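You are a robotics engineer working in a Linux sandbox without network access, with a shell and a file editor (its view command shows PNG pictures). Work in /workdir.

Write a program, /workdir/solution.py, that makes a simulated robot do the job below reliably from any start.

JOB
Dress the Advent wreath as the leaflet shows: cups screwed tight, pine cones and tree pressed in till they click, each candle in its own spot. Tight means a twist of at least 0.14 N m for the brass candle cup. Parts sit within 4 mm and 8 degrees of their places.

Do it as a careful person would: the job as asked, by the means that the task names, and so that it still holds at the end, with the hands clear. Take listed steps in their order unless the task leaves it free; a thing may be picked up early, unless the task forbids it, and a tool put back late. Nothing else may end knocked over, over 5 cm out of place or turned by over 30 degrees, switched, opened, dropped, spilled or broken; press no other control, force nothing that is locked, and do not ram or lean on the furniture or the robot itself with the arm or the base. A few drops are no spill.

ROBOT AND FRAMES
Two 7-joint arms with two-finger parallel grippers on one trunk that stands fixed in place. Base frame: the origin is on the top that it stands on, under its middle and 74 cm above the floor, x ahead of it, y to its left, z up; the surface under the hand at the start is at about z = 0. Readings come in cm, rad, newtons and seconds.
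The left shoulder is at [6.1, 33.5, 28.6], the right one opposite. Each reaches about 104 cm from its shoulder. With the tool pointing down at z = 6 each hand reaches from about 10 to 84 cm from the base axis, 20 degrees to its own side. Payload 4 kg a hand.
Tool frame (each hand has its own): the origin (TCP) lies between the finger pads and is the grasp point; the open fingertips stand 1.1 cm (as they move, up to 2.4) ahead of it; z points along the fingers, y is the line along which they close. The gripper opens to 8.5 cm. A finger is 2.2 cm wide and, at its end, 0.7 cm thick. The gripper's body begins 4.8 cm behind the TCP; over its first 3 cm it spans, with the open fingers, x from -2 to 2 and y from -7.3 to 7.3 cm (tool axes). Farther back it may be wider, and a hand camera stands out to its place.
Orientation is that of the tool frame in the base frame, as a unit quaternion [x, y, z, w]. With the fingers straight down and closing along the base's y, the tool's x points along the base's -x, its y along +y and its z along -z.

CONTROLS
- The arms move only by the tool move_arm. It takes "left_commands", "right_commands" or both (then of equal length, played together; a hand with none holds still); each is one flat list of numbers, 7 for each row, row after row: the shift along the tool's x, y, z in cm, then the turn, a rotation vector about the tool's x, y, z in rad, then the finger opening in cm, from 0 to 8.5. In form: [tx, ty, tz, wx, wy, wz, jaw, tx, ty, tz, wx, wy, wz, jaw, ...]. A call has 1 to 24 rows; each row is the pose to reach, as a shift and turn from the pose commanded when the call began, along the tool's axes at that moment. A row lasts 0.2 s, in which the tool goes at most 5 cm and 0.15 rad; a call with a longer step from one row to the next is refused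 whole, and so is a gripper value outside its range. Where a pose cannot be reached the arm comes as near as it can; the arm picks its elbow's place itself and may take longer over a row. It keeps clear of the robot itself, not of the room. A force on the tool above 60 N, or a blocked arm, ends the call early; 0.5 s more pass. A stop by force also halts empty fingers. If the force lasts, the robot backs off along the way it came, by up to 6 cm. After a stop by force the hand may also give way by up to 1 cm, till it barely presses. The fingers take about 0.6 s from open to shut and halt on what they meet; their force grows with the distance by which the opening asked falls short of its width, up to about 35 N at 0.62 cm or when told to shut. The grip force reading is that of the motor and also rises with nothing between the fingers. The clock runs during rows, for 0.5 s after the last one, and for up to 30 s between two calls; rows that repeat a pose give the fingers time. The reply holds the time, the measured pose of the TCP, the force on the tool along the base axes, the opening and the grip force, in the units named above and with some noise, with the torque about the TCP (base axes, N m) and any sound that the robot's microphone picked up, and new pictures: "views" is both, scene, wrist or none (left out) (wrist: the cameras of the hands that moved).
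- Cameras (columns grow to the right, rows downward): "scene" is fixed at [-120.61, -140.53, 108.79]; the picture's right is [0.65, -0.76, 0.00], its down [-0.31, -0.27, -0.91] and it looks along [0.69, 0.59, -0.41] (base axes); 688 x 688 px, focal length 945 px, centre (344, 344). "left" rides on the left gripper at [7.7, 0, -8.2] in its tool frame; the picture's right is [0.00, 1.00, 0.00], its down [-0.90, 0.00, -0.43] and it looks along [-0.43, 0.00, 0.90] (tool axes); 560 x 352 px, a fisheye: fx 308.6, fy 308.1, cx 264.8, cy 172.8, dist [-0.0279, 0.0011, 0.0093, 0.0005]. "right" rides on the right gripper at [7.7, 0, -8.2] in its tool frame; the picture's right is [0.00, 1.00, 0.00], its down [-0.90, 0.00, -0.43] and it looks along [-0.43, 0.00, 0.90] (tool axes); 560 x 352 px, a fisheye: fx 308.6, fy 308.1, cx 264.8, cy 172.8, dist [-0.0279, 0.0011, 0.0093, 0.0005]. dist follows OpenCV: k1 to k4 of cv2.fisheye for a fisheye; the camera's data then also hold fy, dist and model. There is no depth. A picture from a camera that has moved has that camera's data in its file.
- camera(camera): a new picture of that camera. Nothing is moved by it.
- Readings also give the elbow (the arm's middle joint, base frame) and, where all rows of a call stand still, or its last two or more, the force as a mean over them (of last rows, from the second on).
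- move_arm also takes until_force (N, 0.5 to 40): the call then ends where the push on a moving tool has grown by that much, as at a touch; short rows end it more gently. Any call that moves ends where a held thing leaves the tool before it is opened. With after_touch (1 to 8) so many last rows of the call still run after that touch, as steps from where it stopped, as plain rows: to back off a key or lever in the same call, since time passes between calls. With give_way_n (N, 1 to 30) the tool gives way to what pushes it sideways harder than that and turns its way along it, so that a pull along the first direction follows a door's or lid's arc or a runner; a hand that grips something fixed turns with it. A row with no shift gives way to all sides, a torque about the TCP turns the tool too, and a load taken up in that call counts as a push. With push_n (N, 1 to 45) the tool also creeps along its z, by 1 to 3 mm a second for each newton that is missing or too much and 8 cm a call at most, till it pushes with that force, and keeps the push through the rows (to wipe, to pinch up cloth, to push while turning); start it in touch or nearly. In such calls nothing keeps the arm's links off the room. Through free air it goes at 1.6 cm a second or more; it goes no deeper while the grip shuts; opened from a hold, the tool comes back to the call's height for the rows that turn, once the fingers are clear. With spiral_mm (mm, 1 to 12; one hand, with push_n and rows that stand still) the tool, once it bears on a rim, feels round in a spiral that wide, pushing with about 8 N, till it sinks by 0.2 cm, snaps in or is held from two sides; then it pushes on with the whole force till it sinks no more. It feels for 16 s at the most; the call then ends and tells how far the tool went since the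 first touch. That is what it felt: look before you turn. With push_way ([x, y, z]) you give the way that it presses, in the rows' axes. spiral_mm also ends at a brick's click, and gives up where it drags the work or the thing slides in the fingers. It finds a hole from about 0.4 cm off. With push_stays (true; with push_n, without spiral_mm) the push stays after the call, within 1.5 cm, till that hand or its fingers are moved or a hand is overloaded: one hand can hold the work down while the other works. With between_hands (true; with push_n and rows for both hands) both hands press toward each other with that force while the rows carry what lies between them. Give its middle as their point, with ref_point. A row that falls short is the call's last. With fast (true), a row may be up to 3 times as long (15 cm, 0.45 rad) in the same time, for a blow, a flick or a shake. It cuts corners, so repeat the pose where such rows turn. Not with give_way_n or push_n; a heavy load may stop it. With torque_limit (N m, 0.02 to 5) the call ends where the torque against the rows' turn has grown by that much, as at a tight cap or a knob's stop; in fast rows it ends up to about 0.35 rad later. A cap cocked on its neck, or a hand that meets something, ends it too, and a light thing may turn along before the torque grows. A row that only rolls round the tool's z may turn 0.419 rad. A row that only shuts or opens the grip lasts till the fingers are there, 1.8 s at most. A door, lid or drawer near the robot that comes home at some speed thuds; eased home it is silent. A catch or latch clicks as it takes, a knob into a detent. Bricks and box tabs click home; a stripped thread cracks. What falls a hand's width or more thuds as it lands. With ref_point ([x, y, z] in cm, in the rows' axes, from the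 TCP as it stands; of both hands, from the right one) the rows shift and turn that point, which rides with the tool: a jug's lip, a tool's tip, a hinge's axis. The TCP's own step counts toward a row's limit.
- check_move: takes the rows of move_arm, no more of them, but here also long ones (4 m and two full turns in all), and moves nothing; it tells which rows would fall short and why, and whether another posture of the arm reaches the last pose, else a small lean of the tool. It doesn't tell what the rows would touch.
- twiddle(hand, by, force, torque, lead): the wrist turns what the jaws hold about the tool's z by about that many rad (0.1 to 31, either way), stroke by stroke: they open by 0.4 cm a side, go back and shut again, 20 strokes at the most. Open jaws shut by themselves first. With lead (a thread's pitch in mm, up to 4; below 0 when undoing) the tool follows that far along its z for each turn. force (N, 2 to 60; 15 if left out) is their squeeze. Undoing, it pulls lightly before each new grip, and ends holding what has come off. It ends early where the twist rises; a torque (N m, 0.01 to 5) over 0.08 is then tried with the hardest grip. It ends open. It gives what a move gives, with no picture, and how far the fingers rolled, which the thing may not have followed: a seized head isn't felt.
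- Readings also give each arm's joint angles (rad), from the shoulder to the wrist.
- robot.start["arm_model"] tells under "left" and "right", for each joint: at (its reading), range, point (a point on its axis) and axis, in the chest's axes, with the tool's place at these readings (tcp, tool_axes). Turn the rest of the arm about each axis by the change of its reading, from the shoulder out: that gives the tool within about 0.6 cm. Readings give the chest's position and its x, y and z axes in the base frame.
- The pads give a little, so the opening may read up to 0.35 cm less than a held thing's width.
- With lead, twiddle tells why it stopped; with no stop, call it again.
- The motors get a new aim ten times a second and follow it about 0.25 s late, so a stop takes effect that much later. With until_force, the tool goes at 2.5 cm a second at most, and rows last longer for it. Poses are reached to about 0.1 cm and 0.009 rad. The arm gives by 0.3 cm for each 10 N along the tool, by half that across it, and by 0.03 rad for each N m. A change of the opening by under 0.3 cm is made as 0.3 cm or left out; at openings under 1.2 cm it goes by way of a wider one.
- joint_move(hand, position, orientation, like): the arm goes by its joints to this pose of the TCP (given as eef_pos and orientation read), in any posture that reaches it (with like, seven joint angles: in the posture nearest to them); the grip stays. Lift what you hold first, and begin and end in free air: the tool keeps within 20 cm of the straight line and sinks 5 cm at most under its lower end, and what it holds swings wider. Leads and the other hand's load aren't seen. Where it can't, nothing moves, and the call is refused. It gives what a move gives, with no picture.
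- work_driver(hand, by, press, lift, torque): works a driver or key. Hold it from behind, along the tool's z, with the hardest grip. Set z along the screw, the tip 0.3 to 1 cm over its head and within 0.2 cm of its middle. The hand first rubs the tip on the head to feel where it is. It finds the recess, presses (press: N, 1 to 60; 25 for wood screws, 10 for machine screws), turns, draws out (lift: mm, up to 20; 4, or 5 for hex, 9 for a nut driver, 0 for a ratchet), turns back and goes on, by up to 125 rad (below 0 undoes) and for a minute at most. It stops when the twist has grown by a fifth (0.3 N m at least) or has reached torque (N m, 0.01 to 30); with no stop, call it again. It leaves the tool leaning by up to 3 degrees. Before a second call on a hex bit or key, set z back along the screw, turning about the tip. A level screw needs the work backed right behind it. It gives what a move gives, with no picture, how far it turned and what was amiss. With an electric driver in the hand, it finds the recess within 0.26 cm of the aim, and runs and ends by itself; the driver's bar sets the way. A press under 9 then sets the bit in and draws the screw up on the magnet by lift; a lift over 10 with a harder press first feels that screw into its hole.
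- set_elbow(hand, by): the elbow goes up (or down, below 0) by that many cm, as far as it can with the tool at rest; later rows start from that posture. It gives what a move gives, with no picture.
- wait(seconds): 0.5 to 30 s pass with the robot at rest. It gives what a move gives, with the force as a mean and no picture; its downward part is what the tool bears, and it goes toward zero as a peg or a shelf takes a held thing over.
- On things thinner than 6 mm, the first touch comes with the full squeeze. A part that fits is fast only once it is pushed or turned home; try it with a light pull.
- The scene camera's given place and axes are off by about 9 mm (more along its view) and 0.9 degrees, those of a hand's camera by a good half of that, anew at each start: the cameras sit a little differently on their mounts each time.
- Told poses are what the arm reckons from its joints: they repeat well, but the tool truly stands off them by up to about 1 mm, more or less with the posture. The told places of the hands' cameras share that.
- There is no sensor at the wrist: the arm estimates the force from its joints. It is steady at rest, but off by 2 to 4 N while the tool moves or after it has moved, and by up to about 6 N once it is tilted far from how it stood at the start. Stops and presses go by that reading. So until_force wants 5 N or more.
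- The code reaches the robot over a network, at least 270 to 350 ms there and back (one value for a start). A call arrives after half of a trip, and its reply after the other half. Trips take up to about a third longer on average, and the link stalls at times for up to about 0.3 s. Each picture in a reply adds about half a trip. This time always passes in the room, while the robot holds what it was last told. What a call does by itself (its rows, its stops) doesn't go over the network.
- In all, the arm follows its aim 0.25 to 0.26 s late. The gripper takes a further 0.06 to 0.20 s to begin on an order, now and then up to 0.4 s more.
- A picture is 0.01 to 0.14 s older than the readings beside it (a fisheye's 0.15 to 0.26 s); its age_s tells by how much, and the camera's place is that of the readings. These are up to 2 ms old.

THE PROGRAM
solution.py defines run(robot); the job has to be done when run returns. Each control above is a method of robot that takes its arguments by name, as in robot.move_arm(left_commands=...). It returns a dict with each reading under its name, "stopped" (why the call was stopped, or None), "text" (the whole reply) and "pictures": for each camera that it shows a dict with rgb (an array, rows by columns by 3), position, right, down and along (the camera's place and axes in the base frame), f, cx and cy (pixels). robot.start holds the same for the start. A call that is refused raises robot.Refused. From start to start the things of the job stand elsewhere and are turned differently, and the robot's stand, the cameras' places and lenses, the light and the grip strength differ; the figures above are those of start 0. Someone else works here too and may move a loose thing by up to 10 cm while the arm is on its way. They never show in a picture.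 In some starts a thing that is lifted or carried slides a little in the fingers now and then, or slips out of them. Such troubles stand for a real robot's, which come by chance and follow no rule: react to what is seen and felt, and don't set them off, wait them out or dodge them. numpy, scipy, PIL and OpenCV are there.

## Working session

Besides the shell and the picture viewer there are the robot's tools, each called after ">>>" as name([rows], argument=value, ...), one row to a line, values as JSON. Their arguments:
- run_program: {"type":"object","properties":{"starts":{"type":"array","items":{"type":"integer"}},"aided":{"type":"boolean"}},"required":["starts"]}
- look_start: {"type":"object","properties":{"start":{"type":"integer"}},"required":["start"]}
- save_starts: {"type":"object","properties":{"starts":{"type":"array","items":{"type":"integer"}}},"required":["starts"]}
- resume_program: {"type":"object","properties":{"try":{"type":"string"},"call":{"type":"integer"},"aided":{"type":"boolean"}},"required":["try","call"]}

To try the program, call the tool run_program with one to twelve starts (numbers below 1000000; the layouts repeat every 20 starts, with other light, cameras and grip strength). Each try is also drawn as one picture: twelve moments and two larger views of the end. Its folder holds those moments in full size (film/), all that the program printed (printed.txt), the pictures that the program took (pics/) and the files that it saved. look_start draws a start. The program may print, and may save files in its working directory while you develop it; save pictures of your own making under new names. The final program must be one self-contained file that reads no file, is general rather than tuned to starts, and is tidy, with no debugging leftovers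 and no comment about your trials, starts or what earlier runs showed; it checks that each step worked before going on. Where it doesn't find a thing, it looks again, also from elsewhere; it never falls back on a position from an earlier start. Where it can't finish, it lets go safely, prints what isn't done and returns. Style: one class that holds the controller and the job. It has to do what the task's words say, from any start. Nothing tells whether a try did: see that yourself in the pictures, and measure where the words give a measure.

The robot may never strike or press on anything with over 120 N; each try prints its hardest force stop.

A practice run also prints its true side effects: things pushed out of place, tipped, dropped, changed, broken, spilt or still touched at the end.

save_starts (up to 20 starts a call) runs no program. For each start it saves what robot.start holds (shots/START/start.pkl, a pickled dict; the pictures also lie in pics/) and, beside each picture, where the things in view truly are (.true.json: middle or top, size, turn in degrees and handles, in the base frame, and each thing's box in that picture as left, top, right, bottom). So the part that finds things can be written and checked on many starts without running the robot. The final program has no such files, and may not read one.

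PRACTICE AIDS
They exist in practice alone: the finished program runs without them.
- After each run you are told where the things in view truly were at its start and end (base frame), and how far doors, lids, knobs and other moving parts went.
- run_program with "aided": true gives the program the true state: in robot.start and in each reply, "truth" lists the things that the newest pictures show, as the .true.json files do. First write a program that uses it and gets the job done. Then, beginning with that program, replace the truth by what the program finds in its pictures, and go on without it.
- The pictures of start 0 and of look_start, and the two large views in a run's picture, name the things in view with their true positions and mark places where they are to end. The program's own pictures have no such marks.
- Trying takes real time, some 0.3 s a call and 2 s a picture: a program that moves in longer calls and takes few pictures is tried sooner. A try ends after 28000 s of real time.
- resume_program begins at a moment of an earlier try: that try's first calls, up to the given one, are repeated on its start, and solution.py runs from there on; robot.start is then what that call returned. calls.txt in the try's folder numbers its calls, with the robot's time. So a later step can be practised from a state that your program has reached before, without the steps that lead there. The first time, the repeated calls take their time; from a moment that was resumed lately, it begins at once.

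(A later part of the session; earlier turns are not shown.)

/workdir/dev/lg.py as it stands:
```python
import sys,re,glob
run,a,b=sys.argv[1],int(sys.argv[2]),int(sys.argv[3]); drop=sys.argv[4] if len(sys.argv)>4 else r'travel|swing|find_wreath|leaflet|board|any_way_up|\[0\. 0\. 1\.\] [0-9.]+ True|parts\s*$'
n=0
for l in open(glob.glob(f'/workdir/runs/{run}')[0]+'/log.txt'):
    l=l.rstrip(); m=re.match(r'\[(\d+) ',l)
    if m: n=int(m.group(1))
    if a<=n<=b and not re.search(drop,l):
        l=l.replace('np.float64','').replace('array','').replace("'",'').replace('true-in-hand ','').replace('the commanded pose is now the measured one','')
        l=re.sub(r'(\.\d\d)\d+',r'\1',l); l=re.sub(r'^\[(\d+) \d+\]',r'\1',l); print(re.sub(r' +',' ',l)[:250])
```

>>> run_program(starts=[56,57,50,58,54,59,44,46], aided=true)

```text
start 56: the program ran to its end; ended at 26 s after 10 calls; force stops 0; side effects: none; picture: runs/022_start56/film.png
truly, at the start (base frame, cm): fir wreath middle [30.3, 12.0, 2.6], turned -91.0 degrees; cream advent candle middle [20.3, 36.8, 6.2], turned -87.0 degrees; green advent candle middle [19.9, 44.3, 5.5], turned -87.0 degrees; pink advent candle middle [28.3, 37.2, 4.7], turned -87.0 degrees; red advent candle middle [27.9, 44.7, 4.0], turned -87.0 degrees; brass candle cup middle [9.6, -5.0, 1.7], turned 41.0 degrees; brass candle cup middle [19.3, -17.9, 3.5], turned -87.0 degrees; brass candle cup middle [27.0, -10.0, 3.5], turned -87.0 degrees; brass candle cup middle [27.3, -17.5, 3.5], turned -87.0 degrees; pine cone middle [35.5, -9.6, 3.2], turned -87.0 degrees; pine cone middle [35.8, -17.1, 3.2], turned -87.0 degrees; pine cone middle [36.2, -24.6, 3.2], turned -87.0 degrees; pine cone middle [27.7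, -25.0, 3.2], turned -87.0 degrees; white wooden tree middle [36.6, 41.6, 5.9], turned -87.0 degrees; second wreath parts board middle [28.9, -18.5, 1.3], turned -87.0 degrees; wreath leaflet middle [57.5, 35.5, 13.3], turned -90.0 degrees
truly, at the end (base frame, cm): fir wreath middle [30.3, 12.0, 2.6], turned -91.0 degrees; cream advent candle middle [20.3, 36.8, 6.2], turned -87.0 degrees; green advent candle middle [19.9, 44.3, 5.5], turned -87.0 degrees; pink advent candle middle [28.3, 37.2, 4.7], turned -87.0 degrees; red advent candle middle [27.9, 44.7, 4.0], turned -87.0 degrees; brass candle cup middle [9.6, -5.0, 1.7], turned 41.0 degrees; brass candle cup middle [19.3, -17.9, 3.5], turned -87.0 degrees; brass candle cup middle [27.0, -10.0, 3.5], turned -87.0 degrees; brass candle cup middle [27.3, -17.5, 3.5], turned -87.0 degrees; pine cone middle [35.5, -9.6, 3.2], turned -87.0 degrees; pine cone middle [35.8, -17.1, 3.2], turned -87.0 degrees; pine cone middle [36.2, -24.6, 3.2], turned -87.0 degrees; pine cone middle [27.7, -25.0, 3.2], turned -87.0 degrees; white wooden tree middle [36.6, 41.6, 5.9], turned -87.0 degrees; first wreath parts board middle [29.4, 45.8, 0.9], turned -87.0 degrees; wreath leaflet middle [57.5, 35.5, 13.3], turned -90.0 degrees
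Traceback (most recent call last):
  File "solution.py", line 1442, in run
    super().run()
    ~~~~~~~~~~~^^
  File "solution.py", line 1356, in run
    self.survey(count)
    ~~~~~~~~~~~^^^^^^^
  File "solution.py", line 915, in survey
    views.append(self.look(hand))
                 ~~~~~~~~~^^^^^^
  File "solution.py", line 1425, in look
    v = super().look(hand)
  File "solution.py", line 535, in look
    picture = self.robot.camera(camera=hand)["pictures"][hand]
              ~~~~~~~~~~~~~~~~~^^^^^^^^^^^^^
  File "solution.py", line 1402, in g
    if sg * r[hd + '_elbow'][1] > 48.5: note('   ELBOW', s.n, name, hd, r[hd + '_elbow'], r[hd + '_joint angles'])
            ~^^^^^^^^^^^^^^^
KeyError: 'left_elbow'

END 10

start 57: the program ran to its end; ended at 24 s after 10 calls; force stops 0; side effects: none; picture: runs/022_start57/film.png
truly, at the start (base frame, cm): fir wreath middle [30.0, -3.5, 2.6], turned -90.0 degrees; cream advent candle middle [18.5, 19.2, 6.2], turned -90.0 degrees; green advent candle middle [18.6, 26.7, 5.5], turned -90.0 degrees; pink advent candle middle [26.5, 19.1, 4.7], turned -90.0 degrees; red advent candle middle [26.6, 26.6, 4.0], turned -90.0 degrees; brass candle cup middle [18.6, -28.9, 3.5], turned -82.0 degrees; brass candle cup middle [19.7, -36.3, 3.5], turned -82.0 degrees; brass candle cup middle [26.5, -27.8, 3.5], turned -82.0 degrees; brass candle cup middle [27.6, -35.2, 3.5], turned -82.0 degrees; pine cone middle [35.0, -26.6, 3.2], turned -82.0 degrees; pine cone middle [36.0, -34.0, 3.2], turned -82.0 degrees; pine cone middle [37.0, -41.4, 3.2], turned -82.0 degrees; pine cone middle [28.6, -42.6, 3.2], turned -82.0 degrees; white wooden tree middle [46.3, 25.5, 3.9], turned 98.0 degrees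; second wreath parts board middle [29.2, -36.0, 1.3], turned -82.0 degrees; wreath leaflet middle [56.5, 22.5, 13.3], turned -90.0 degrees
truly, at the end (base frame, cm): fir wreath middle [30.0, -3.5, 2.6], turned -90.0 degrees; cream advent candle middle [18.5, 19.2, 6.2], turned -90.0 degrees; green advent candle middle [18.6, 26.7, 5.5], turned -90.0 degrees; pink advent candle middle [26.5, 19.1, 4.7], turned -90.0 degrees; red advent candle middle [26.6, 26.6, 4.0], turned -90.0 degrees; brass candle cup middle [18.6, -28.9, 3.5], turned -82.0 degrees; brass candle cup middle [19.7, -36.3, 3.5], turned -82.0 degrees; brass candle cup middle [26.5, -27.8, 3.5], turned -82.0 degrees; brass candle cup middle [27.6, -35.2, 3.5], turned -82.0 degrees; pine cone middle [35.0, -26.6, 3.2], turned -82.0 degrees; pine cone middle [36.0, -34.0, 3.2], turned -82.0 degrees; pine cone middle [37.0, -41.4, 3.2], turned -82.0 degrees; pine cone middle [28.6, -42.6, 3.2], turned -82.0 degrees; white wooden tree middle [46.3, 25.5, 3.9], turned 98.0 degrees; first wreath parts board middle [28.1, 27.6, 0.9], turned -90.0 degrees; second wreath parts board middle [29.2, -36.0, 1.3], turned -82.0 degrees
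Traceback (most recent call last):
  File "solution.py", line 1442, in run
    super().run()
    ~~~~~~~~~~~^^
  File "solution.py", line 1356, in run
    self.survey(count)
    ~~~~~~~~~~~^^^^^^^
  File "solution.py", line 915, in survey
    views.append(self.look(hand))
                 ~~~~~~~~~^^^^^^
  File "solution.py", line 1425, in look
    v = super().look(hand)
  File "solution.py", line 535, in look
    picture = self.robot.camera(camera=hand)["pictures"][hand]
              ~~~~~~~~~~~~~~~~~^^^^^^^^^^^^^
  File "solution.py", line 1402, in g
    if sg * r[hd + '_elbow'][1] > 48.5: note('   ELBOW', s.n, name, hd, r[hd + '_elbow'], r[hd + '_joint angles'])
            ~^^^^^^^^^^^^^^^
KeyError: 'left_elbow'

END 10

start 50: the program ran to its end; ended at 26 s after 11 calls; force stops 0; side effects: none; picture: runs/022_start50/film.png
truly, at the start (base frame, cm): fir wreath middle [34.0, 6.8, 2.6], turned -88.0 degrees; cream advent candle middle [24.6, 29.6, 6.2], turned -88.0 degrees; green advent candle middle [24.3, 37.1, 5.5], turned -88.0 degrees; pink advent candle middle [32.6, 29.9, 4.7], turned -88.0 degrees; red advent candle middle [32.3, 37.4, 4.0], turned -88.0 degrees; brass candle cup middle [26.4, -20.2, 3.5], turned -90.0 degrees; brass candle cup middle [26.4, -27.7, 3.5], turned -90.0 degrees; brass candle cup middle [34.4, -20.2, 3.5], turned -90.0 degrees; brass candle cup middle [34.4, -27.7, 3.5], turned -90.0 degrees; pine cone middle [42.9, -20.2, 3.2], turned -90.0 degrees; pine cone middle [42.9, -27.7, 3.2], turned -90.0 degrees; pine cone middle [42.9, -35.2, 3.2], turned -90.0 degrees; pine cone middle [34.4, -35.2, 3.2], turned -90.0 degrees; white wooden tree middle [40.9, 34.2, 5.9], turned -88.0 degrees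; second wreath parts board middle [35.9, -28.7, 1.3], turned -90.0 degrees; wreath leaflet middle [61.5, 32.5, 13.3], turned -90.0 degrees
truly, at the end (base frame, cm): fir wreath middle [34.0, 6.8, 2.6], turned -88.0 degrees; cream advent candle middle [24.6, 29.6, 6.2], turned -88.0 degrees; green advent candle middle [24.3, 37.1, 5.5], turned -88.0 degrees; pink advent candle middle [32.6, 29.9, 4.7], turned -88.0 degrees; red advent candle middle [32.3, 37.4, 4.0], turned -88.0 degrees; brass candle cup middle [26.4, -20.2, 3.5], turned -90.0 degrees; brass candle cup middle [26.4, -27.7, 3.5], turned -90.0 degrees; brass candle cup middle [34.4, -20.2, 3.5], turned -90.0 degrees; brass candle cup middle [34.4, -27.7, 3.5], turned -90.0 degrees; pine cone middle [42.9, -20.2, 3.2], turned -90.0 degrees; pine cone middle [42.9, -27.7, 3.2], turned -90.0 degrees; pine cone middle [42.9, -35.2, 3.2], turned -90.0 degrees; pine cone middle [34.4, -35.2, 3.2], turned -90.0 degrees; white wooden tree middle [40.9, 34.2, 5.9], turned -88.0 degrees; first wreath parts board middle [33.8, 38.4, 0.9], turned -88.0 degrees; second wreath parts board middle [35.9, -28.7, 1.3], turned -90.0 degrees
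Traceback (most recent call last):
  File "solution.py", line 1442, in run
    super().run()
    ~~~~~~~~~~~^^
  File "solution.py", line 1356, in run
    self.survey(count)
    ~~~~~~~~~~~^^^^^^^
  File "solution.py", line 915, in survey
    views.append(self.look(hand))
                 ~~~~~~~~~^^^^^^
  File "solution.py", line 1425, in look
    v = super().look(hand)
  File "solution.py", line 535, in look
    picture = self.robot.camera(camera=hand)["pictures"][hand]
              ~~~~~~~~~~~~~~~~~^^^^^^^^^^^^^
  File "solution.py", line 1402, in g
    if sg * r[hd + '_elbow'][1] > 48.5: note('   ELBOW', s.n, name, hd, r[hd + '_elbow'], r[hd + '_joint angles'])
            ~^^^^^^^^^^^^^^^
KeyError: 'left_elbow'

END 11

start 58: the program ran to its end; ended at 25 s after 9 calls; force stops 0; side effects: none; picture: runs/022_start58/film.png
truly, at the start (base frame, cm): fir wreath middle [31.6, 7.0, 2.6], turned -93.0 degrees; cream advent candle middle [24.0, 28.5, 6.2], turned -90.0 degrees; green advent candle middle [24.0, 36.0, 5.5], turned -90.0 degrees; pink advent candle middle [32.0, 28.5, 4.7], turned -90.0 degrees; red advent candle middle [32.0, 36.0, 4.0], turned -90.0 degrees; brass candle cup middle [22.5, -23.9, 3.5], turned -68.0 degrees; brass candle cup middle [25.2, -30.8, 3.5], turned -68.0 degrees; brass candle cup middle [29.9, -20.9, 3.5], turned -68.0 degrees; brass candle cup middle [32.7, -27.9, 3.5], turned -68.0 degrees; pine cone middle [37.8, -17.8, 3.2], turned -68.0 degrees; pine cone middle [40.6, -24.7, 3.2], turned -68.0 degrees; pine cone middle [43.3, -31.7, 3.2], turned -68.0 degrees; pine cone middle [35.4, -34.8, 3.2], turned -68.0 degrees; white wooden tree middle [40.5, 32.5, 5.9], turned -90.0 degrees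; wreath leaflet middle [60.4, 29.8, 13.3], turned -90.0 degrees; second wreath parts board middle [34.4, -28.2, 1.3], turned -68.0 degrees
truly, at the end (base frame, cm): fir wreath middle [31.6, 7.0, 2.6], turned -93.0 degrees; cream advent candle middle [24.0, 28.5, 6.2], turned -90.0 degrees; green advent candle middle [24.0, 36.0, 5.5], turned -90.0 degrees; pink advent candle middle [32.0, 28.5, 4.7], turned -90.0 degrees; red advent candle middle [32.0, 36.0, 4.0], turned -90.0 degrees; brass candle cup middle [22.5, -23.9, 3.5], turned -68.0 degrees; brass candle cup middle [25.2, -30.8, 3.5], turned -68.0 degrees; brass candle cup middle [29.9, -20.9, 3.5], turned -68.0 degrees; brass candle cup middle [32.7, -27.9, 3.5], turned -68.0 degrees; pine cone middle [37.8, -17.8, 3.2], turned -68.0 degrees; pine cone middle [40.6, -24.7, 3.2], turned -68.0 degrees; pine cone middle [43.3, -31.7, 3.2], turned -68.0 degrees; pine cone middle [35.4, -34.8, 3.2], turned -68.0 degrees; white wooden tree middle [40.5, 32.5, 5.9], turned -90.0 degrees; first wreath parts board middle [33.5, 37.0, 0.9], turned -90.0 degrees; wreath leaflet middle [60.4, 29.8, 13.3], turned -90.0 degrees
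Traceback (most recent call last):
  File "solution.py", line 1442, in run
    super().run()
    ~~~~~~~~~~~^^
  File "solution.py", line 1356, in run
    self.survey(count)
    ~~~~~~~~~~~^^^^^^^
  File "solution.py", line 915, in survey
    views.append(self.look(hand))
                 ~~~~~~~~~^^^^^^
  File "solution.py", line 1425, in look
    v = super().look(hand)
  File "solution.py", line 535, in look
    picture = self.robot.camera(camera=hand)["pictures"][hand]
              ~~~~~~~~~~~~~~~~~^^^^^^^^^^^^^
  File "solution.py", line 1402, in g
    if sg * r[hd + '_elbow'][1] > 48.5: note('   ELBOW', s.n, name, hd, r[hd + '_elbow'], r[hd + '_joint angles'])
            ~^^^^^^^^^^^^^^^
KeyError: 'left_elbow'

END 9

start 54: the program ran to its end; ended at 28 s after 11 calls; force stops 0; side effects: none; picture: runs/022_start54/film.png
truly, at the start (base frame, cm): fir wreath middle [27.3, 11.2, 2.6], turned -90.0 degrees; cream advent candle middle [18.6, 32.8, 6.2], turned -88.0 degrees; green advent candle middle [18.3, 40.2, 5.5], turned -88.0 degrees; pink advent candle middle [26.6, 33.0, 4.7], turned -88.0 degrees; red advent candle middle [43.6, 32.1, 3.8], turned -69.0 degrees; brass candle cup middle [19.1, -15.0, 3.5], turned -82.0 degrees; brass candle cup middle [20.1, -22.4, 3.5], turned -82.0 degrees; brass candle cup middle [27.0, -13.9, 3.5], turned -82.0 degrees; brass candle cup middle [28.1, -21.3, 3.5], turned -82.0 degrees; pine cone middle [35.4, -12.7, 3.2], turned -82.0 degrees; pine cone middle [36.5, -20.1, 3.2], turned -82.0 degrees; pine cone middle [37.5, -27.5, 3.2], turned -82.0 degrees; pine cone middle [29.1, -28.7, 3.2], turned -82.0 degrees; white wooden tree middle [35.0, 37.4, 5.9], turned -88.0 degrees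; wreath leaflet middle [56.5, 37.5, 13.3], turned -90.0 degrees; second wreath parts board middle [29.7, -22.1, 1.3], turned -82.0 degrees
truly, at the end (base frame, cm): fir wreath middle [27.3, 11.2, 2.6], turned -90.0 degrees; cream advent candle middle [18.6, 32.8, 6.2], turned -88.0 degrees; green advent candle middle [18.3, 40.2, 5.5], turned -88.0 degrees; pink advent candle middle [26.6, 33.0, 4.7], turned -88.0 degrees; red advent candle middle [43.6, 32.1, 3.8], turned -69.0 degrees; brass candle cup middle [19.1, -15.0, 3.5], turned -82.0 degrees; brass candle cup middle [20.1, -22.4, 3.5], turned -82.0 degrees; brass candle cup middle [27.0, -13.9, 3.5], turned -82.0 degrees; brass candle cup middle [28.1, -21.3, 3.5], turned -82.0 degrees; pine cone middle [35.4, -12.7, 3.2], turned -82.0 degrees; pine cone middle [36.5, -20.1, 3.2], turned -82.0 degrees; pine cone middle [37.5, -27.5, 3.2], turned -82.0 degrees; pine cone middle [29.1, -28.7, 3.2], turned -82.0 degrees; white wooden tree middle [35.0, 37.4, 5.9], turned -88.0 degrees; first wreath parts board middle [27.8, 41.6, 0.9], turned -88.0 degrees; wreath leaflet middle [56.5, 37.5, 13.3], turned -90.0 degrees
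Traceback (most recent call last):
  File "solution.py", line 1442, in run
    super().run()
    ~~~~~~~~~~~^^
  File "solution.py", line 1356, in run
    self.survey(count)
    ~~~~~~~~~~~^^^^^^^
  File "solution.py", line 915, in survey
    views.append(self.look(hand))
                 ~~~~~~~~~^^^^^^
  File "solution.py", line 1425, in look
    v = super().look(hand)
  File "solution.py", line 535, in look
    picture = self.robot.camera(camera=hand)["pictures"][hand]
              ~~~~~~~~~~~~~~~~~^^^^^^^^^^^^^
  File "solution.py", line 1402, in g
    if sg * r[hd + '_elbow'][1] > 48.5: note('   ELBOW', s.n, name, hd, r[hd + '_elbow'], r[hd + '_joint angles'])
            ~^^^^^^^^^^^^^^^
KeyError: 'left_elbow'

END 11

start 59: the program ran to its end; ended at 26 s after 11 calls; force stops 0; side effects: none; picture: runs/022_start59/film.png
truly, at the start (base frame, cm): fir wreath middle [34.1, 6.9, 2.6], turned -93.0 degrees; cream advent candle middle [23.9, 31.8, 6.2], turned -93.0 degrees; green advent candle middle [24.3, 39.3, 5.5], turned -93.0 degrees; pink advent candle middle [31.9, 31.4, 4.7], turned -93.0 degrees; red advent candle middle [48.8, 33.8, 3.8], turned -147.0 degrees; brass candle cup middle [19.6, -17.2, 3.5], turned -88.0 degrees; brass candle cup middle [19.8, -24.6, 3.5], turned -88.0 degrees; brass candle cup middle [27.6, -16.9, 3.5], turned -88.0 degrees; brass candle cup middle [27.8, -24.4, 3.5], turned -88.0 degrees; pine cone middle [36.1, -16.7, 3.2], turned -88.0 degrees; pine cone middle [36.3, -24.2, 3.2], turned -88.0 degrees; pine cone middle [36.6, -31.7, 3.2], turned -88.0 degrees; pine cone middle [28.1, -31.9, 3.2], turned -88.0 degrees; white wooden tree middle [40.6, 34.9, 5.9], turned -93.0 degrees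; wreath leaflet middle [61.5, 32.5, 13.3], turned -90.0 degrees; second wreath parts board middle [29.4, -25.4, 1.3], turned -88.0 degrees
truly, at the end (base frame, cm): fir wreath middle [34.1, 6.9, 2.6], turned -93.0 degrees; cream advent candle middle [23.9, 31.8, 6.2], turned -93.0 degrees; green advent candle middle [24.3, 39.3, 5.5], turned -93.0 degrees; pink advent candle middle [31.9, 31.4, 4.7], turned -93.0 degrees; red advent candle middle [48.8, 33.8, 3.8], turned -147.0 degrees; brass candle cup middle [19.6, -17.2, 3.5], turned -88.0 degrees; brass candle cup middle [19.8, -24.6, 3.5], turned -88.0 degrees; brass candle cup middle [27.6, -16.9, 3.5], turned -88.0 degrees; brass candle cup middle [27.8, -24.4, 3.5], turned -88.0 degrees; pine cone middle [36.1, -16.7, 3.2], turned -88.0 degrees; pine cone middle [36.3, -24.2, 3.2], turned -88.0 degrees; pine cone middle [36.6, -31.7, 3.2], turned -88.0 degrees; pine cone middle [28.1, -31.9, 3.2], turned -88.0 degrees; white wooden tree middle [40.6, 34.9, 5.9], turned -93.0 degrees; first wreath parts board middle [33.8, 39.8, 0.9], turned -93.0 degrees; second wreath parts board middle [29.4, -25.4, 1.3], turned -88.0 degrees
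Traceback (most recent call last):
  File "solution.py", line 1442, in run
    super().run()
    ~~~~~~~~~~~^^
  File "solution.py", line 1356, in run
    self.survey(count)
    ~~~~~~~~~~~^^^^^^^
  File "solution.py", line 915, in survey
    views.append(self.look(hand))
                 ~~~~~~~~~^^^^^^
  File "solution.py", line 1425, in look
    v = super().look(hand)
  File "solution.py", line 535, in look
    picture = self.robot.camera(camera=hand)["pictures"][hand]
              ~~~~~~~~~~~~~~~~~^^^^^^^^^^^^^
  File "solution.py", line 1402, in g
    if sg * r[hd + '_elbow'][1] > 48.5: note('   ELBOW', s.n, name, hd, r[hd + '_elbow'], r[hd + '_joint angles'])
            ~^^^^^^^^^^^^^^^
KeyError: 'left_elbow'

END 11

start 44: the program ran to its end; ended at 27 s after 11 calls; force stops 0; side effects: none; picture: runs/022_start44/film.png
truly, at the start (base frame, cm): fir wreath middle [34.8, 7.5, 2.6], turned -91.0 degrees; cream advent candle middle [23.5, 30.9, 6.2], turned -87.0 degrees; green advent candle middle [23.0, 38.4, 5.5], turned -87.0 degrees; pink advent candle middle [31.4, 31.4, 4.7], turned -87.0 degrees; red advent candle middle [31.0, 38.9, 4.0], turned -87.0 degrees; brass candle cup middle [20.6, -19.7, 3.5], turned -77.0 degrees; brass candle cup middle [22.3, -27.0, 3.5], turned -77.0 degrees; brass candle cup middle [28.4, -17.9, 3.5], turned -77.0 degrees; brass candle cup middle [30.0, -25.2, 3.5], turned -77.0 degrees; pine cone middle [36.6, -16.0, 3.2], turned -77.0 degrees; pine cone middle [38.3, -23.3, 3.2], turned -77.0 degrees; pine cone middle [40.0, -30.6, 3.2], turned -77.0 degrees; pine cone middle [31.7, -32.5, 3.2], turned -77.0 degrees; white wooden tree middle [50.6, 43.2, 3.8], turned -171.0 degrees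; second wreath parts board middle [31.7, -25.9, 1.3], turned -77.0 degrees; wreath leaflet middle [61.1, 32.0, 13.3], turned -89.0 degrees
truly, at the end (base frame, cm): fir wreath middle [34.8, 7.5, 2.6], turned -91.0 degrees; cream advent candle middle [23.5, 30.9, 6.2], turned -87.0 degrees; green advent candle middle [23.0, 38.4, 5.5], turned -87.0 degrees; pink advent candle middle [31.4, 31.4, 4.7], turned -87.0 degrees; red advent candle middle [31.0, 38.9, 4.0], turned -87.0 degrees; brass candle cup middle [20.6, -19.7, 3.5], turned -77.0 degrees; brass candle cup middle [22.3, -27.0, 3.5], turned -77.0 degrees; brass candle cup middle [28.4, -17.9, 3.5], turned -77.0 degrees; brass candle cup middle [30.0, -25.2, 3.5], turned -77.0 degrees; pine cone middle [36.6, -16.0, 3.2], turned -77.0 degrees; pine cone middle [38.3, -23.3, 3.2], turned -77.0 degrees; pine cone middle [40.0, -30.6, 3.2], turned -77.0 degrees; pine cone middle [31.7, -32.5, 3.2], turned -77.0 degrees; white wooden tree middle [50.6, 43.2, 3.8], turned -171.0 degrees; first wreath parts board middle [32.4, 40.0, 0.9], turned -87.0 degrees; wreath leaflet middle [61.1, 32.0, 13.3], turned -89.0 degrees
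Traceback (most recent call last):
  File "solution.py", line 1442, in run
    super().run()
    ~~~~~~~~~~~^^
  File "solution.py", line 1356, in run
    self.survey(count)
    ~~~~~~~~~~~^^^^^^^
  File "solution.py", line 915, in survey
    views.append(self.look(hand))
                 ~~~~~~~~~^^^^^^
  File "solution.py", line 1425, in look
    v = super().look(hand)
  File "solution.py", line 535, in look
    picture = self.robot.camera(camera=hand)["pictures"][hand]
              ~~~~~~~~~~~~~~~~~^^^^^^^^^^^^^
  File "solution.py", line 1402, in g
    if sg * r[hd + '_elbow'][1] > 48.5: note('   ELBOW', s.n, name, hd, r[hd + '_elbow'], r[hd + '_joint angles'])
            ~^^^^^^^^^^^^^^^
KeyError: 'left_elbow'

END 11

start 46: the program ran to its end; ended at 27 s after 10 calls; force stops 0; side effects: none; picture: runs/022_start46/film.png
truly, at the start (base frame, cm): fir wreath middle [32.8, 5.3, 2.6], turned -90.0 degrees; cream advent candle middle [24.1, 31.2, 6.2], turned -84.0 degrees; green advent candle middle [23.4, 38.7, 5.5], turned -84.0 degrees; pink advent candle middle [32.1, 32.0, 4.7], turned -84.0 degrees; red advent candle middle [31.4, 39.5, 4.0], turned -84.0 degrees; brass candle cup middle [24.3, -17.4, 3.5], turned -105.0 degrees; brass candle cup middle [22.4, -24.7, 3.5], turned -105.0 degrees; brass candle cup middle [32.0, -19.5, 3.5], turned -105.0 degrees; brass candle cup middle [30.1, -26.7, 3.5], turned -105.0 degrees; pine cone middle [40.2, -21.7, 3.2], turned -105.0 degrees; pine cone middle [38.3, -28.9, 3.2], turned -105.0 degrees; pine cone middle [36.4, -36.2, 3.2], turned -105.0 degrees; pine cone middle [28.2, -34.0, 3.2], turned -105.0 degrees; white wooden tree middle [40.2, 36.8, 5.9], turned -84.0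 degrees; second wreath parts board middle [31.3, -28.1, 1.3], turned -105.0 degrees; wreath leaflet middle [61.1, 37.7, 13.3], turned -89.0 degrees
truly, at the end (base frame, cm): fir wreath middle [32.8, 5.3, 2.6], turned -90.0 degrees; cream advent candle middle [24.1, 31.2, 6.2], turned -84.0 degrees; green advent candle middle [23.4, 38.7, 5.5], turned -84.0 degrees; pink advent candle middle [32.1, 32.0, 4.7], turned -84.0 degrees; red advent candle middle [31.4, 39.5, 4.0], turned -84.0 degrees; brass candle cup middle [24.3, -17.4, 3.5], turned -105.0 degrees; brass candle cup middle [22.4, -24.7, 3.5], turned -105.0 degrees; brass candle cup middle [32.0, -19.5, 3.5], turned -105.0 degrees; brass candle cup middle [30.1, -26.7, 3.5], turned -105.0 degrees; pine cone middle [40.2, -21.7, 3.2], turned -105.0 degrees; pine cone middle [38.3, -28.9, 3.2], turned -105.0 degrees; pine cone middle [36.4, -36.2, 3.2], turned -105.0 degrees; pine cone middle [28.2, -34.0, 3.2], turned -105.0 degrees; white wooden tree middle [40.2, 36.8, 5.9], turned -84.0 degrees; first wreath parts board middle [32.8, 40.6, 0.9], turned -84.0 degrees; second wreath parts board middle [31.3, -28.1, 1.3], turned -105.0 degrees
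Traceback (most recent call last):
  File "solution.py", line 1442, in run
    super().run()
    ~~~~~~~~~~~^^
  File "solution.py", line 1356, in run
    self.survey(count)
    ~~~~~~~~~~~^^^^^^^
  File "solution.py", line 915, in survey
    views.append(self.look(hand))
                 ~~~~~~~~~^^^^^^
  File "solution.py", line 1425, in look
    v = super().look(hand)
  File "solution.py", line 535, in look
    picture = self.robot.camera(camera=hand)["pictures"][hand]
              ~~~~~~~~~~~~~~~~~^^^^^^^^^^^^^
  File "solution.py", line 1402, in g
    if sg * r[hd + '_elbow'][1] > 48.5: note('   ELBOW', s.n, name, hd, r[hd + '_elbow'], r[hd + '_joint angles'])
            ~^^^^^^^^^^^^^^^
KeyError: 'left_elbow'

END 10
```

```bash
cd /workdir && sed -i "s/if sg \* r\[hd + '_elbow'\]\[1\] > 48.5/if hd + '_elbow' in r and sg * r[hd + '_elbow'][1] > 48.5/" dev/hooks.py && cat runs/022_start56/log.txt | head -12 | cut -c1-200; ./mk hooks
```

```text
[0 0] swing left [29. 33. 30.]
[1 9] DRIFT before 0.39 after 0.02 left [-0.   -0.45  0.    2.26 -0.    0.98  0.  ]
[2 10] swing right [ 29. -33.  30.]
[3 18] DRIFT before 0.66 after 0.01 right [ 0.   -0.45  0.    2.26  0.    0.98 -0.  ]
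[3 18] travel right [ 25.  -46.   33.   -0.6   0. ] height 33.0 score 1.8
[4 19] swing right [ 27.97 -39.81  32.9 ]
[5 21] swing right [ 25. -46.  33.]
[8 24] swing left [29. 33. 30.]
Traceback (most recent call last):
  File "solution.py", line 1442, in run
    super().run()
    ~~~~~~~~~~~^^
```

>>> run_program(starts=[56,57,58,54,44], aided=true)

```text
start 56: the program ran to its end; ended at 1431 s after 582 calls; force stops 0; side effects: none; picture: runs/023_start56/film.png
truly, at the start (base frame, cm): fir wreath middle [30.3, 12.0, 2.6], turned -91.0 degrees; cream advent candle middle [20.3, 36.8, 6.2], turned -87.0 degrees; green advent candle middle [19.9, 44.3, 5.5], turned -87.0 degrees; pink advent candle middle [28.3, 37.2, 4.7], turned -87.0 degrees; red advent candle middle [27.9, 44.7, 4.0], turned -87.0 degrees; brass candle cup middle [9.6, -5.0, 1.7], turned 41.0 degrees; brass candle cup middle [19.3, -17.9, 3.5], turned -87.0 degrees; brass candle cup middle [27.0, -10.0, 3.5], turned -87.0 degrees; brass candle cup middle [27.3, -17.5, 3.5], turned -87.0 degrees; pine cone middle [35.5, -9.6, 3.2], turned -87.0 degrees; pine cone middle [35.8, -17.1, 3.2], turned -87.0 degrees; pine cone middle [36.2, -24.6, 3.2], turned -87.0 degrees; pine cone middle [27.7, -25.0, 3.2], turned -87.0 degrees; white wooden tree middle [36.6, 41.6, 5.9], turned -87.0 degrees; second wreath parts board middle [28.9, -18.5, 1.3], turned -87.0 degrees; wreath leaflet middle [57.5, 35.5, 13.3], turned -90.0 degrees
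truly, at the end (base frame, cm): fir wreath middle [30.1, 12.1, 2.6], turned -89.0 degrees; cream advent candle middle [35.7, 7.0, 11.0], turned -147.0 degrees; green advent candle middle [35.6, 17.2, 10.3], turned -177.0 degrees; pink advent candle middle [25.5, 17.1, 9.5], turned -147.0 degrees; red advent candle middle [25.6, 6.9, 8.8], turned 168.0 degrees; brass candle cup middle [35.8, 7.1, 5.3], turned 90.0 degrees; brass candle cup middle [35.6, 17.2, 5.3], turned -23.0 degrees; brass candle cup middle [25.6, 6.9, 5.3], turned -69.0 degrees; brass candle cup middle [25.5, 17.1, 5.3], turned -54.0 degrees; pine cone middle [30.7, 4.9, 3.8], turned -147.0 degrees; pine cone middle [37.8, 12.2, 3.8], turned -132.0 degrees; pine cone middle [23.4, 12.0, 3.8], turned 22.0 degrees; pine cone middle [30.5, 19.3, 3.8], turned -86.0 degrees; white wooden tree middle [30.6, 12.1, 6.5], turned -132.0 degrees; first wreath parts board middle [29.4, 45.8, 0.9], turned -87.0 degrees; wreath leaflet middle [57.5, 35.5, 13.3], turned -90.0 degrees
The wreath is dressed.
END 582

start 57: the program ran to its end; ended at 1397 s after 557 calls; force stops 0; side effects: none; picture: runs/023_start57/film.png
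truly, at the start (base frame, cm): fir wreath middle [30.0, -3.5, 2.6], turned -90.0 degrees; cream advent candle middle [18.5, 19.2, 6.2], turned -90.0 degrees; green advent candle middle [18.6, 26.7, 5.5], turned -90.0 degrees; pink advent candle middle [26.5, 19.1, 4.7], turned -90.0 degrees; red advent candle middle [26.6, 26.6, 4.0], turned -90.0 degrees; brass candle cup middle [18.6, -28.9, 3.5], turned -82.0 degrees; brass candle cup middle [19.7, -36.3, 3.5], turned -82.0 degrees; brass candle cup middle [26.5, -27.8, 3.5], turned -82.0 degrees; brass candle cup middle [27.6, -35.2, 3.5], turned -82.0 degrees; pine cone middle [35.0, -26.6, 3.2], turned -82.0 degrees; pine cone middle [36.0, -34.0, 3.2], turned -82.0 degrees; pine cone middle [37.0, -41.4, 3.2], turned -82.0 degrees; pine cone middle [28.6, -42.6, 3.2], turned -82.0 degrees; white wooden tree middle [46.3, 25.5, 3.9], turned 98.0 degrees; second wreath parts board middle [29.2, -36.0, 1.3], turned -82.0 degrees; wreath leaflet middle [56.5, 22.5, 13.3], turned -90.0 degrees
truly, at the end (base frame, cm): fir wreath middle [29.7, -3.6, 2.6], turned -92.0 degrees; cream advent candle middle [35.2, -8.8, 11.0], turned -135.0 degrees; green advent candle middle [35.5, 1.3, 10.3], turned -150.0 degrees; pink advent candle middle [25.3, 1.6, 9.5], turned -135.0 degrees; red advent candle middle [25.0, -8.5, 8.8], turned -90.0 degrees; brass candle cup middle [35.2, -8.8, 5.3], turned -93.0 degrees; brass candle cup middle [35.5, 1.3, 5.3], turned -22.0 degrees; brass candle cup middle [25.0, -8.5, 5.3], turned -96.0 degrees; brass candle cup middle [25.3, 1.7, 5.3], turned -38.0 degrees; pine cone middle [30.0, -10.8, 3.8], turned -143.0 degrees; pine cone middle [37.4, -3.8, 3.8], turned -9.0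 degrees; pine cone middle [23.0, -3.4, 3.8], turned -7.0 degrees; pine cone middle [30.4, 3.6, 3.8], turned 40.0 degrees; white wooden tree middle [30.2, -3.6, 6.5], turned 131.0 degrees; second wreath parts board middle [29.2, -36.0, 1.3], turned -82.0 degrees; first wreath parts board middle [28.1, 27.6, 0.9], turned -90.0 degrees
The wreath is dressed.
END 557

start 58: the program ran to its end; ended at 1241 s after 497 calls; force stops 0; side effects: none; picture: runs/023_start58/film.png
truly, at the start (base frame, cm): fir wreath middle [31.6, 7.0, 2.6], turned -93.0 degrees; cream advent candle middle [24.0, 28.5, 6.2], turned -90.0 degrees; green advent candle middle [24.0, 36.0, 5.5], turned -90.0 degrees; pink advent candle middle [32.0, 28.5, 4.7], turned -90.0 degrees; red advent candle middle [32.0, 36.0, 4.0], turned -90.0 degrees; brass candle cup middle [22.5, -23.9, 3.5], turned -68.0 degrees; brass candle cup middle [25.2, -30.8, 3.5], turned -68.0 degrees; brass candle cup middle [29.9, -20.9, 3.5], turned -68.0 degrees; brass candle cup middle [32.7, -27.9, 3.5], turned -68.0 degrees; pine cone middle [37.8, -17.8, 3.2], turned -68.0 degrees; pine cone middle [40.6, -24.7, 3.2], turned -68.0 degrees; pine cone middle [43.3, -31.7, 3.2], turned -68.0 degrees; pine cone middle [35.4, -34.8, 3.2], turned -68.0 degrees; white wooden tree middle [40.5, 32.5, 5.9], turned -90.0 degrees; wreath leaflet middle [60.4, 29.8, 13.3], turned -90.0 degrees; second wreath parts board middle [34.4, -28.2, 1.3], turned -68.0 degrees
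truly, at the end (base frame, cm): fir wreath middle [31.7, 6.7, 2.6], turned -92.0 degrees; cream advent candle middle [37.1, 1.4, 11.0], turned -120.0 degrees; green advent candle middle [37.4, 11.6, 10.3], turned -172.0 degrees; pink advent candle middle [27.2, 11.9, 9.5], turned -120.0 degrees; red advent candle middle [26.9, 1.7, 8.8], turned 165.0 degrees; brass candle cup middle [37.1, 1.4, 5.3], turned -83.0 degrees; brass candle cup middle [37.4, 11.6, 5.3], turned -22.0 degrees; brass candle cup middle [26.9, 1.7, 5.3], turned -22.0 degrees; brass candle cup middle [27.2, 11.9, 5.3], turned 9.0 degrees; pine cone middle [32.0, -0.5, 3.8], turned -115.0 degrees; pine cone middle [39.4, 6.5, 3.8], turned 6.0 degrees; pine cone middle [25.0, 6.9, 3.8], turned -58.0 degrees; pine cone middle [32.4, 13.9, 3.8], turned 7.0 degrees; white wooden tree middle [32.2, 6.7, 6.5], turned -133.0 degrees; first wreath parts board middle [33.5, 37.0, 0.9], turned -90.0 degrees; second wreath parts board middle [34.4, -28.2, 1.3], turned -68.0 degrees
The wreath is dressed.
END 497

start 54: the program ran to its end; ended at 1823 s after 716 calls; force stops 0; side effects: none; picture: runs/023_start54/film.png
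truly, at the start (base frame, cm): fir wreath middle [27.3, 11.2, 2.6], turned -90.0 degrees; cream advent candle middle [18.6, 32.8, 6.2], turned -88.0 degrees; green advent candle middle [18.3, 40.2, 5.5], turned -88.0 degrees; pink advent candle middle [26.6, 33.0, 4.7], turned -88.0 degrees; red advent candle middle [43.6, 32.1, 3.8], turned -69.0 degrees; brass candle cup middle [19.1, -15.0, 3.5], turned -82.0 degrees; brass candle cup middle [20.1, -22.4, 3.5], turned -82.0 degrees; brass candle cup middle [27.0, -13.9, 3.5], turned -82.0 degrees; brass candle cup middle [28.1, -21.3, 3.5], turned -82.0 degrees; pine cone middle [35.4, -12.7, 3.2], turned -82.0 degrees; pine cone middle [36.5, -20.1, 3.2], turned -82.0 degrees; pine cone middle [37.5, -27.5, 3.2], turned -82.0 degrees; pine cone middle [29.1, -28.7, 3.2], turned -82.0 degrees; white wooden tree middle [35.0, 37.4, 5.9], turned -88.0 degrees; wreath leaflet middle [56.5, 37.5, 13.3], turned -90.0 degrees; second wreath parts board middle [29.7, -22.1, 1.3], turned -82.0 degrees
truly, at the end (base frame, cm): fir wreath middle [27.1, 11.8, 2.6], turned -90.0 degrees; cream advent candle middle [32.7, 6.7, 11.0], turned -118.0 degrees; green advent candle middle [32.6, 16.9, 10.3], turned -162.0 degrees; pink advent candle middle [22.5, 16.9, 9.5], turned -148.0 degrees; red advent candle middle [22.5, 6.7, 8.8], turned 172.0 degrees; brass candle cup middle [32.7, 6.7, 5.3], turned -36.0 degrees; brass candle cup middle [32.6, 16.9, 5.3], turned -67.0 degrees; brass candle cup middle [22.5, 6.7, 5.3], turned -80.0 degrees; brass candle cup middle [22.5, 16.9, 5.3], turned -50.0 degrees; pine cone middle [27.6, 4.6, 3.8], turned -80.0 degrees; pine cone middle [34.8, 11.8, 3.8], turned -108.0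 degrees; pine cone middle [20.4, 11.8, 3.8], turned -51.0 degrees; pine cone middle [27.5, 19.0, 3.8], turned 150.0 degrees; white wooden tree middle [27.6, 11.8, 6.5], turned -129.0 degrees; first wreath parts board middle [27.8, 41.6, 0.9], turned -88.0 degrees; wreath leaflet middle [56.5, 37.5, 13.3], turned -90.0 degrees
[422 1184] LOST cone
Looking again: a part slipped out of the right hand
Looking again: the fingers did not close on the cone as they should
The wreath is dressed.
END 716

start 44: the program ran to its end; ended at 1423 s after 567 calls; force stops 0; side effects: none; picture: runs/023_start44/film.png
truly, at the start (base frame, cm): fir wreath middle [34.8, 7.5, 2.6], turned -91.0 degrees; cream advent candle middle [23.5, 30.9, 6.2], turned -87.0 degrees; green advent candle middle [23.0, 38.4, 5.5], turned -87.0 degrees; pink advent candle middle [31.4, 31.4, 4.7], turned -87.0 degrees; red advent candle middle [31.0, 38.9, 4.0], turned -87.0 degrees; brass candle cup middle [20.6, -19.7, 3.5], turned -77.0 degrees; brass candle cup middle [22.3, -27.0, 3.5], turned -77.0 degrees; brass candle cup middle [28.4, -17.9, 3.5], turned -77.0 degrees; brass candle cup middle [30.0, -25.2, 3.5], turned -77.0 degrees; pine cone middle [36.6, -16.0, 3.2], turned -77.0 degrees; pine cone middle [38.3, -23.3, 3.2], turned -77.0 degrees; pine cone middle [40.0, -30.6, 3.2], turned -77.0 degrees; pine cone middle [31.7, -32.5, 3.2], turned -77.0 degrees; white wooden tree middle [50.6, 43.2, 3.8], turned -171.0 degrees; second wreath parts board middle [31.7, -25.9, 1.3], turned -77.0 degrees; wreath leaflet middle [61.1, 32.0, 13.3], turned -89.0 degrees
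truly, at the end (base frame, cm): fir wreath middle [34.7, 7.5, 2.6], turned -91.0 degrees; cream advent candle middle [40.2, 2.4, 11.0], turned -117.0 degrees; green advent candle middle [40.3, 12.6, 10.3], turned -162.0 degrees; pink advent candle middle [30.2, 12.6, 9.5], turned -117.0 degrees; red advent candle middle [30.1, 2.5, 8.8], turned -176.0 degrees; brass candle cup middle [40.2, 2.4, 5.3], turned -30.0 degrees; brass candle cup middle [40.3, 12.6, 5.3], turned -30.0 degrees; brass candle cup middle [30.0, 2.5, 5.3], turned -75.0 degrees; brass candle cup middle [30.1, 12.7, 5.3], turned -31.0 degrees; pine cone middle [35.1, 0.3, 3.8], turned -137.0 degrees; pine cone middle [42.4, 7.4, 3.8], turned -121.0 degrees; pine cone middle [28.0, 7.6, 3.8], turned -61.0 degrees; pine cone middle [35.3, 14.7, 3.8], turned -16.0 degrees; white wooden tree middle [35.2, 7.5, 6.5], turned -19.0 degrees; first wreath parts board middle [32.4, 40.0, 0.9], turned -87.0 degrees; second wreath parts board middle [31.7, -25.8, 1.3], turned -77.0 degrees
The wreath is dressed.
END 567
```

```bash
cd /workdir; cp dev/core.py dev/core_v6.py; grep -h -c -E "ELBOW" runs/023_*/log.txt; grep -h -E "ELBOW|WRONG|straighten|DRIFT" runs/023_*/log.txt | cut -c1-150 | awk 'NR<40'; grep -h "travel" runs/023_*/log.txt | grep -v "score 1.8" | cut -c1-140 | head -20
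```

```text
3
0
0
0
0
   ELBOW 1 move_arm right [25.39, -53.12, 60.13] [-0.763, 0.742, -1.511, 1.693, 0.749, 1.44, 2.293]
   ELBOW 2 joint_move right [25.39, -53.12, 60.13] [-0.763, 0.742, -1.511, 1.695, 0.749, 1.44, 2.293]
[2 10] DRIFT before 0.39 after 0.02 left [-0.   -0.45  0.    2.26  0.    0.98  0.  ]
   ELBOW 3 move_arm right [23.4, -51.59, 62.09] [-0.773, 0.663, -1.573, 1.511, 0.667, 1.616, 2.377]
[4 19] DRIFT before 1.57 after 0.01 right [ 0.   -0.45  0.    2.26 -0.    0.98 -0.  ]
[14 36] DRIFT before 0.05 after 0.07 left [-0.22 -0.08  0.    2.04 -0.01  0.78  0.02]
[16 38] DRIFT before 0.07 after 0.13 left [ 0.14 -0.02  0.    1.98  0.04  0.82 -0.11]
[34 74] DRIFT before 0.01 after 0.1 right [-0.22 -0.08  0.    2.04 -0.01  0.78  0.02]
[36 76] DRIFT before 0.1 after 0.1 right [ 0.14 -0.02  0.    1.98  0.04  0.81 -0.12]
[45 95] DRIFT before 0.03 after 0.17 right [ 0.37  0.01  0.    1.82 -0.17  1.31  0.4 ]
[46 100] DRIFT before 0.32 after 0.03 right [ 0.66  0.25  0.    1.53 -0.09  1.37 -0.81]
[69 145] DRIFT before 0.01 after 0.2 right [-0.22 -0.02  0.    1.75 -0.    1.41  0.5 ]
[73 152] DRIFT before 0.02 after 0.14 left [-0.17 -0.06  0.    1.82 -0.    1.38  0.67]
[74 155] DRIFT before 0.13 after 0.07 left [ 0.26  0.07  0.    1.69 -0.    1.38  1.35]
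[95 202] DRIFT before 0.02 after 0.08 left [ 0.29  0.07  0.    1.69  0.    1.38 -1.35]
[128 338] straighten [ 1.33  0.32  0.5   1.59 -0.17  1.26 -1.9 ]
[129 345] DRIFT before 0.5 after 0.02 right [ 0.97  0.31  0.    1.57  0.    1.26 -0.  ]
[137 359] DRIFT before 0.04 after 0.15 left [-0.22 -0.03  0.    1.76 -0.    1.42  0.05]
[165 491] straighten [ 0.16  0.54 -0.94  1.44  0.44  1.37  2.  ]
[166 497] DRIFT before 0.94 after 0.05 left [ 0.73  0.39  0.    1.46 -0.    1.29  0.  ]
[169 503] DRIFT before 0.01 after 0.2 left [-0.16 -0.    0.    1.74  0.    1.4   0.  ]
[175 513] DRIFT before 0.06 after 0.21 right [ 0.31 -0.03  0.    1.82 -0.01  1.48 -0.04]
[211 658] DRIFT before 0.26 after 0.01 right [ 0.7   0.48  0.    1.88 -0.01  0.98 -0.86]
[248 804] DRIFT before 0.36 after 0.01 right [ 0.54  0.44  0.    1.14 -0.01  1.56 -1.5 ]
[250 809] DRIFT before 0.02 after 0.15 right [-0.22  0.02  0.    1.68 -0.    1.44 -0.5 ]
[282 909] DRIFT before 0.36 after 0.01 left [ 0.35  0.52  0.    1.25 -0.43  1.05 -1.29]
[283 912] DRIFT before 0.71 after 0.0 left [ 0.65  0.69  0.    1.04 -0.62  1.04 -2.  ]
[290 930] DRIFT before 0.45 after 0.08 left [-0.18  0.1   0.    1.64 -0.2   1.28 -0.67]
[321 999] DRIFT before 0.64 after 0.01 right [ 0.47  0.91  0.    1.24 -0.46  1.69  1.9 ]
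[322 1001] DRIFT before 0.48 after 0.06 right [ 0.42  1.02  0.    1.19 -0.91  1.82  2.41]
[332 1017] DRIFT before 0.21 after 0.06 right [ 0.42  0.99  0.    1.18 -0.92  1.84  2.38]
[347 1046] DRIFT before 0.44 after 0.02 right [0.51 0.28 0.   2.02 0.   0.85 1.06]
[494 1298] DRIFT before 0.03 after 0.06 left [0.7  0.15 0.   2.05 0.   0.95 0.09]
[509 1329] DRIFT before 0.05 after 0.08 left [-0.46  0.07  0.    2.27 -0.1   1.05 -0.27]
[2 10] DRIFT before 0.88 after 0.02 left [ 0.   -0.45  0.    2.26  0.    0.98 -0.  ]
[4 19] DRIFT before 0.76 after 0.01 right [-0.   -0.45  0.    2.26 -0.    0.98  0.  ]
[14 38] DRIFT before 0.03 after 0.08 left [-0.22 -0.08  0.    2.04 -0.01  0.78  0.02]
[16 40] DRIFT before 0.08 after 0.11 left [ 0.14 -0.02  0.    1.97  0.04  0.82 -0.12]
[26 62] DRIFT before 0.1 after 0.06 left [-0.6  -0.19  0.    1.95 -0.    1.38 -0.  ]
[344 1035] travel right [ 36.63 -15.97  10.94   1.57   0.  ] height 17.26 score 1.76
[444 1201] travel right [30.66 19.29 12.96  0.52  0.13] height 16.96 score 1.75
[451 1201] travel left [26.67 19.09 13.68  6.02  0.13] height 16.59 score 1.76
[339 964] travel right [24.86  7.33 13.    0.79  0.  ] height 17.0 score 1.79
[363 1016] travel right [32.42 13.93 12.91  0.79 -0.  ] height 14.91 score 1.76
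```

```bash
cd /workdir && python3 dev/lg.py 023_start54 405 620 'travel|swing|find_wreath|leaflet|board|any_way_up|\[0\. 0\. 1\.\] [0-9.]+ True|parts\s*$|DRIFT' | cut -c1-220 | head -70
```

```text
407 examined cone [ 29.02 -28.68 0.4 ] [0. 0. 1.] 0.51
407 plan cone [ 29.02 -28.68 0.4 ] [0. 0. 1.] {cost: 0.34, hand: right, height: 3.1, width: 2.86, risk: 0.0, offset: [0.16, 0.09, 4.53, 0.52, 0.13], spare: 1.8, merit: 1.25, goal: (([27.62, 18.58, 1. ]), (1.57), 0)}
412 locate cone 0.43 [0.02 0.02]
414 locate cone 0.45 [ 0.03 -0.02]
418 gripped 3.12 at [ 29.23 -28.59 4.93 0.52 0.13]
 STOP 422 joint_move stopped (right hand): the held thing left the tool; 
422 LOST cone
422 TROUBLE a part slipped out of the right hand
468 wreath 5 score 0.52 twist [-0.49 -0.03 -0. ] holes [ 0.01 0.02 -0. ] [27.48 11.86 3.14]
 red [43.53 32.12 0. ] [0. 0. 1.] 0.61 False
 cone [ 45.88 -29.85 1.91] [-0.96 0.07 -0.27] 0.40 False
468 STEP (cone, 270)
484 examined cone [ 45.88 -29.83 1.96] [-0.98 0.04 -0.19] 0.4
484 stopovers 1.8 2 -3.41 None
484 plan cone [ 45.88 -29.83 1.96] [-0.98 0.04 -0.19] {cost: 0.0, hand: right, height: 3.1, width: 5.5, risk: 3.66, offset: [-2.76, 0.2, 0.46, 4.93, 0.0], spare: 1.8, merit: -0.64, goal: None}
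490 locate cone 0.33 [0.01 0.03]
492 locate cone 0.27 [-0.05 0.07]
496 gripped 0.0 at [ 43.09 -29.53 2.43 4.93 0. ]
497 TROUBLE the fingers did not close on the cone as they should
538 wreath 5 score 0.52 twist [-0.48 0.06 -0. ] holes [ 0.01 0.01 -0. ] [27.5 11.86 3.14]
 red [43.51 32.1 0. ] [0. 0. 1.] 0.63 False
 cone [ 41.76 -34.69 0.14] [0.67 0.57 0.47] 0.42 False
538 STEP (cone, 270)
554 examined cone [ 41.75 -34.72 0.09] [0.66 0.57 0.5 ] 0.47
554 plan cone [ 41.75 -34.72 0.09] [0.66 0.57 0.5 ] {cost: 0.86, hand: right, height: 3.1, width: 2.86, risk: 0.16, offset: [2.58, 2.23, 2.79, 0.71, 0.52], spare: 1.8, merit: -0.44, goal: (([27.5 , 19.06, 1.8 ]), (0.0), 
559 locate cone 0.54 [-0.06 -0.02]
561 locate cone 0.47 [-0.15 -0.19]
565 gripped 3.16 at [ 44.13 -32.7 2.88 0.71 0.52]
572 view 109 insert:1228 err [ 0.11 0.06 -0.39] tilt 4 vs 0 gap 3.16 BIG
572 held cone 0.45 [ 0.06 0.01 -0.32] [ 0.51 0. -0.86]
572 wreath 0 score 0.51 twist [ 0.11 -0.1 0.01] holes [0. 0. 0.] [27.61 11.76 3.16]
574 view 110 insert:1238 err [ 0.09 -0.01 -0.04] tilt 3 vs 0 gap 3.16
574 held cone 0.44 [ 0.07 -0.02 -0.05] [ 0.51 0. -0.86]
578 touch [27.52 18.87 2.08] [27.51 18.96 2.4 ] [-0.7, -0.7, 0.2]
 STOP 579 move_arm stopped in row 2 (right hand): it sank and bears again, or is held from two sides; 
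 HEARD 579 snap
579 press 10 {spiral_mm: 4} [26.83 18.98 4.99] [-0.3, -1.6, 0.2] snap
582 wreath 0 score 0.48 twist [-0.04 0.02 -0. ] holes [0. 0. 0.] [27.58 11.78 3.16]
582 STEP (red, 45)
604 examined red [43.56 32.12 0. ] [0. 0. 1.] 0.59
604 plan red [43.56 32.12 0. ] [0. 0. 1.] {cost: 0.0, hand: left, height: 4.9, width: 2.2, risk: 0.07, offset: [-0.0, 0.0, 5.99, 1.05, 0.0], spare: 1.8, merit: 2.5, goal: (([22.56, 6.62, 5. ]), (5.23), 0)}
608 locate red 0.48 [0.03 0.02]
610 locate red 0.43 [-0.01 -0.09]
614 gripped 2.2 at [43.58 32.05 5.99 1.05 0. ]
```

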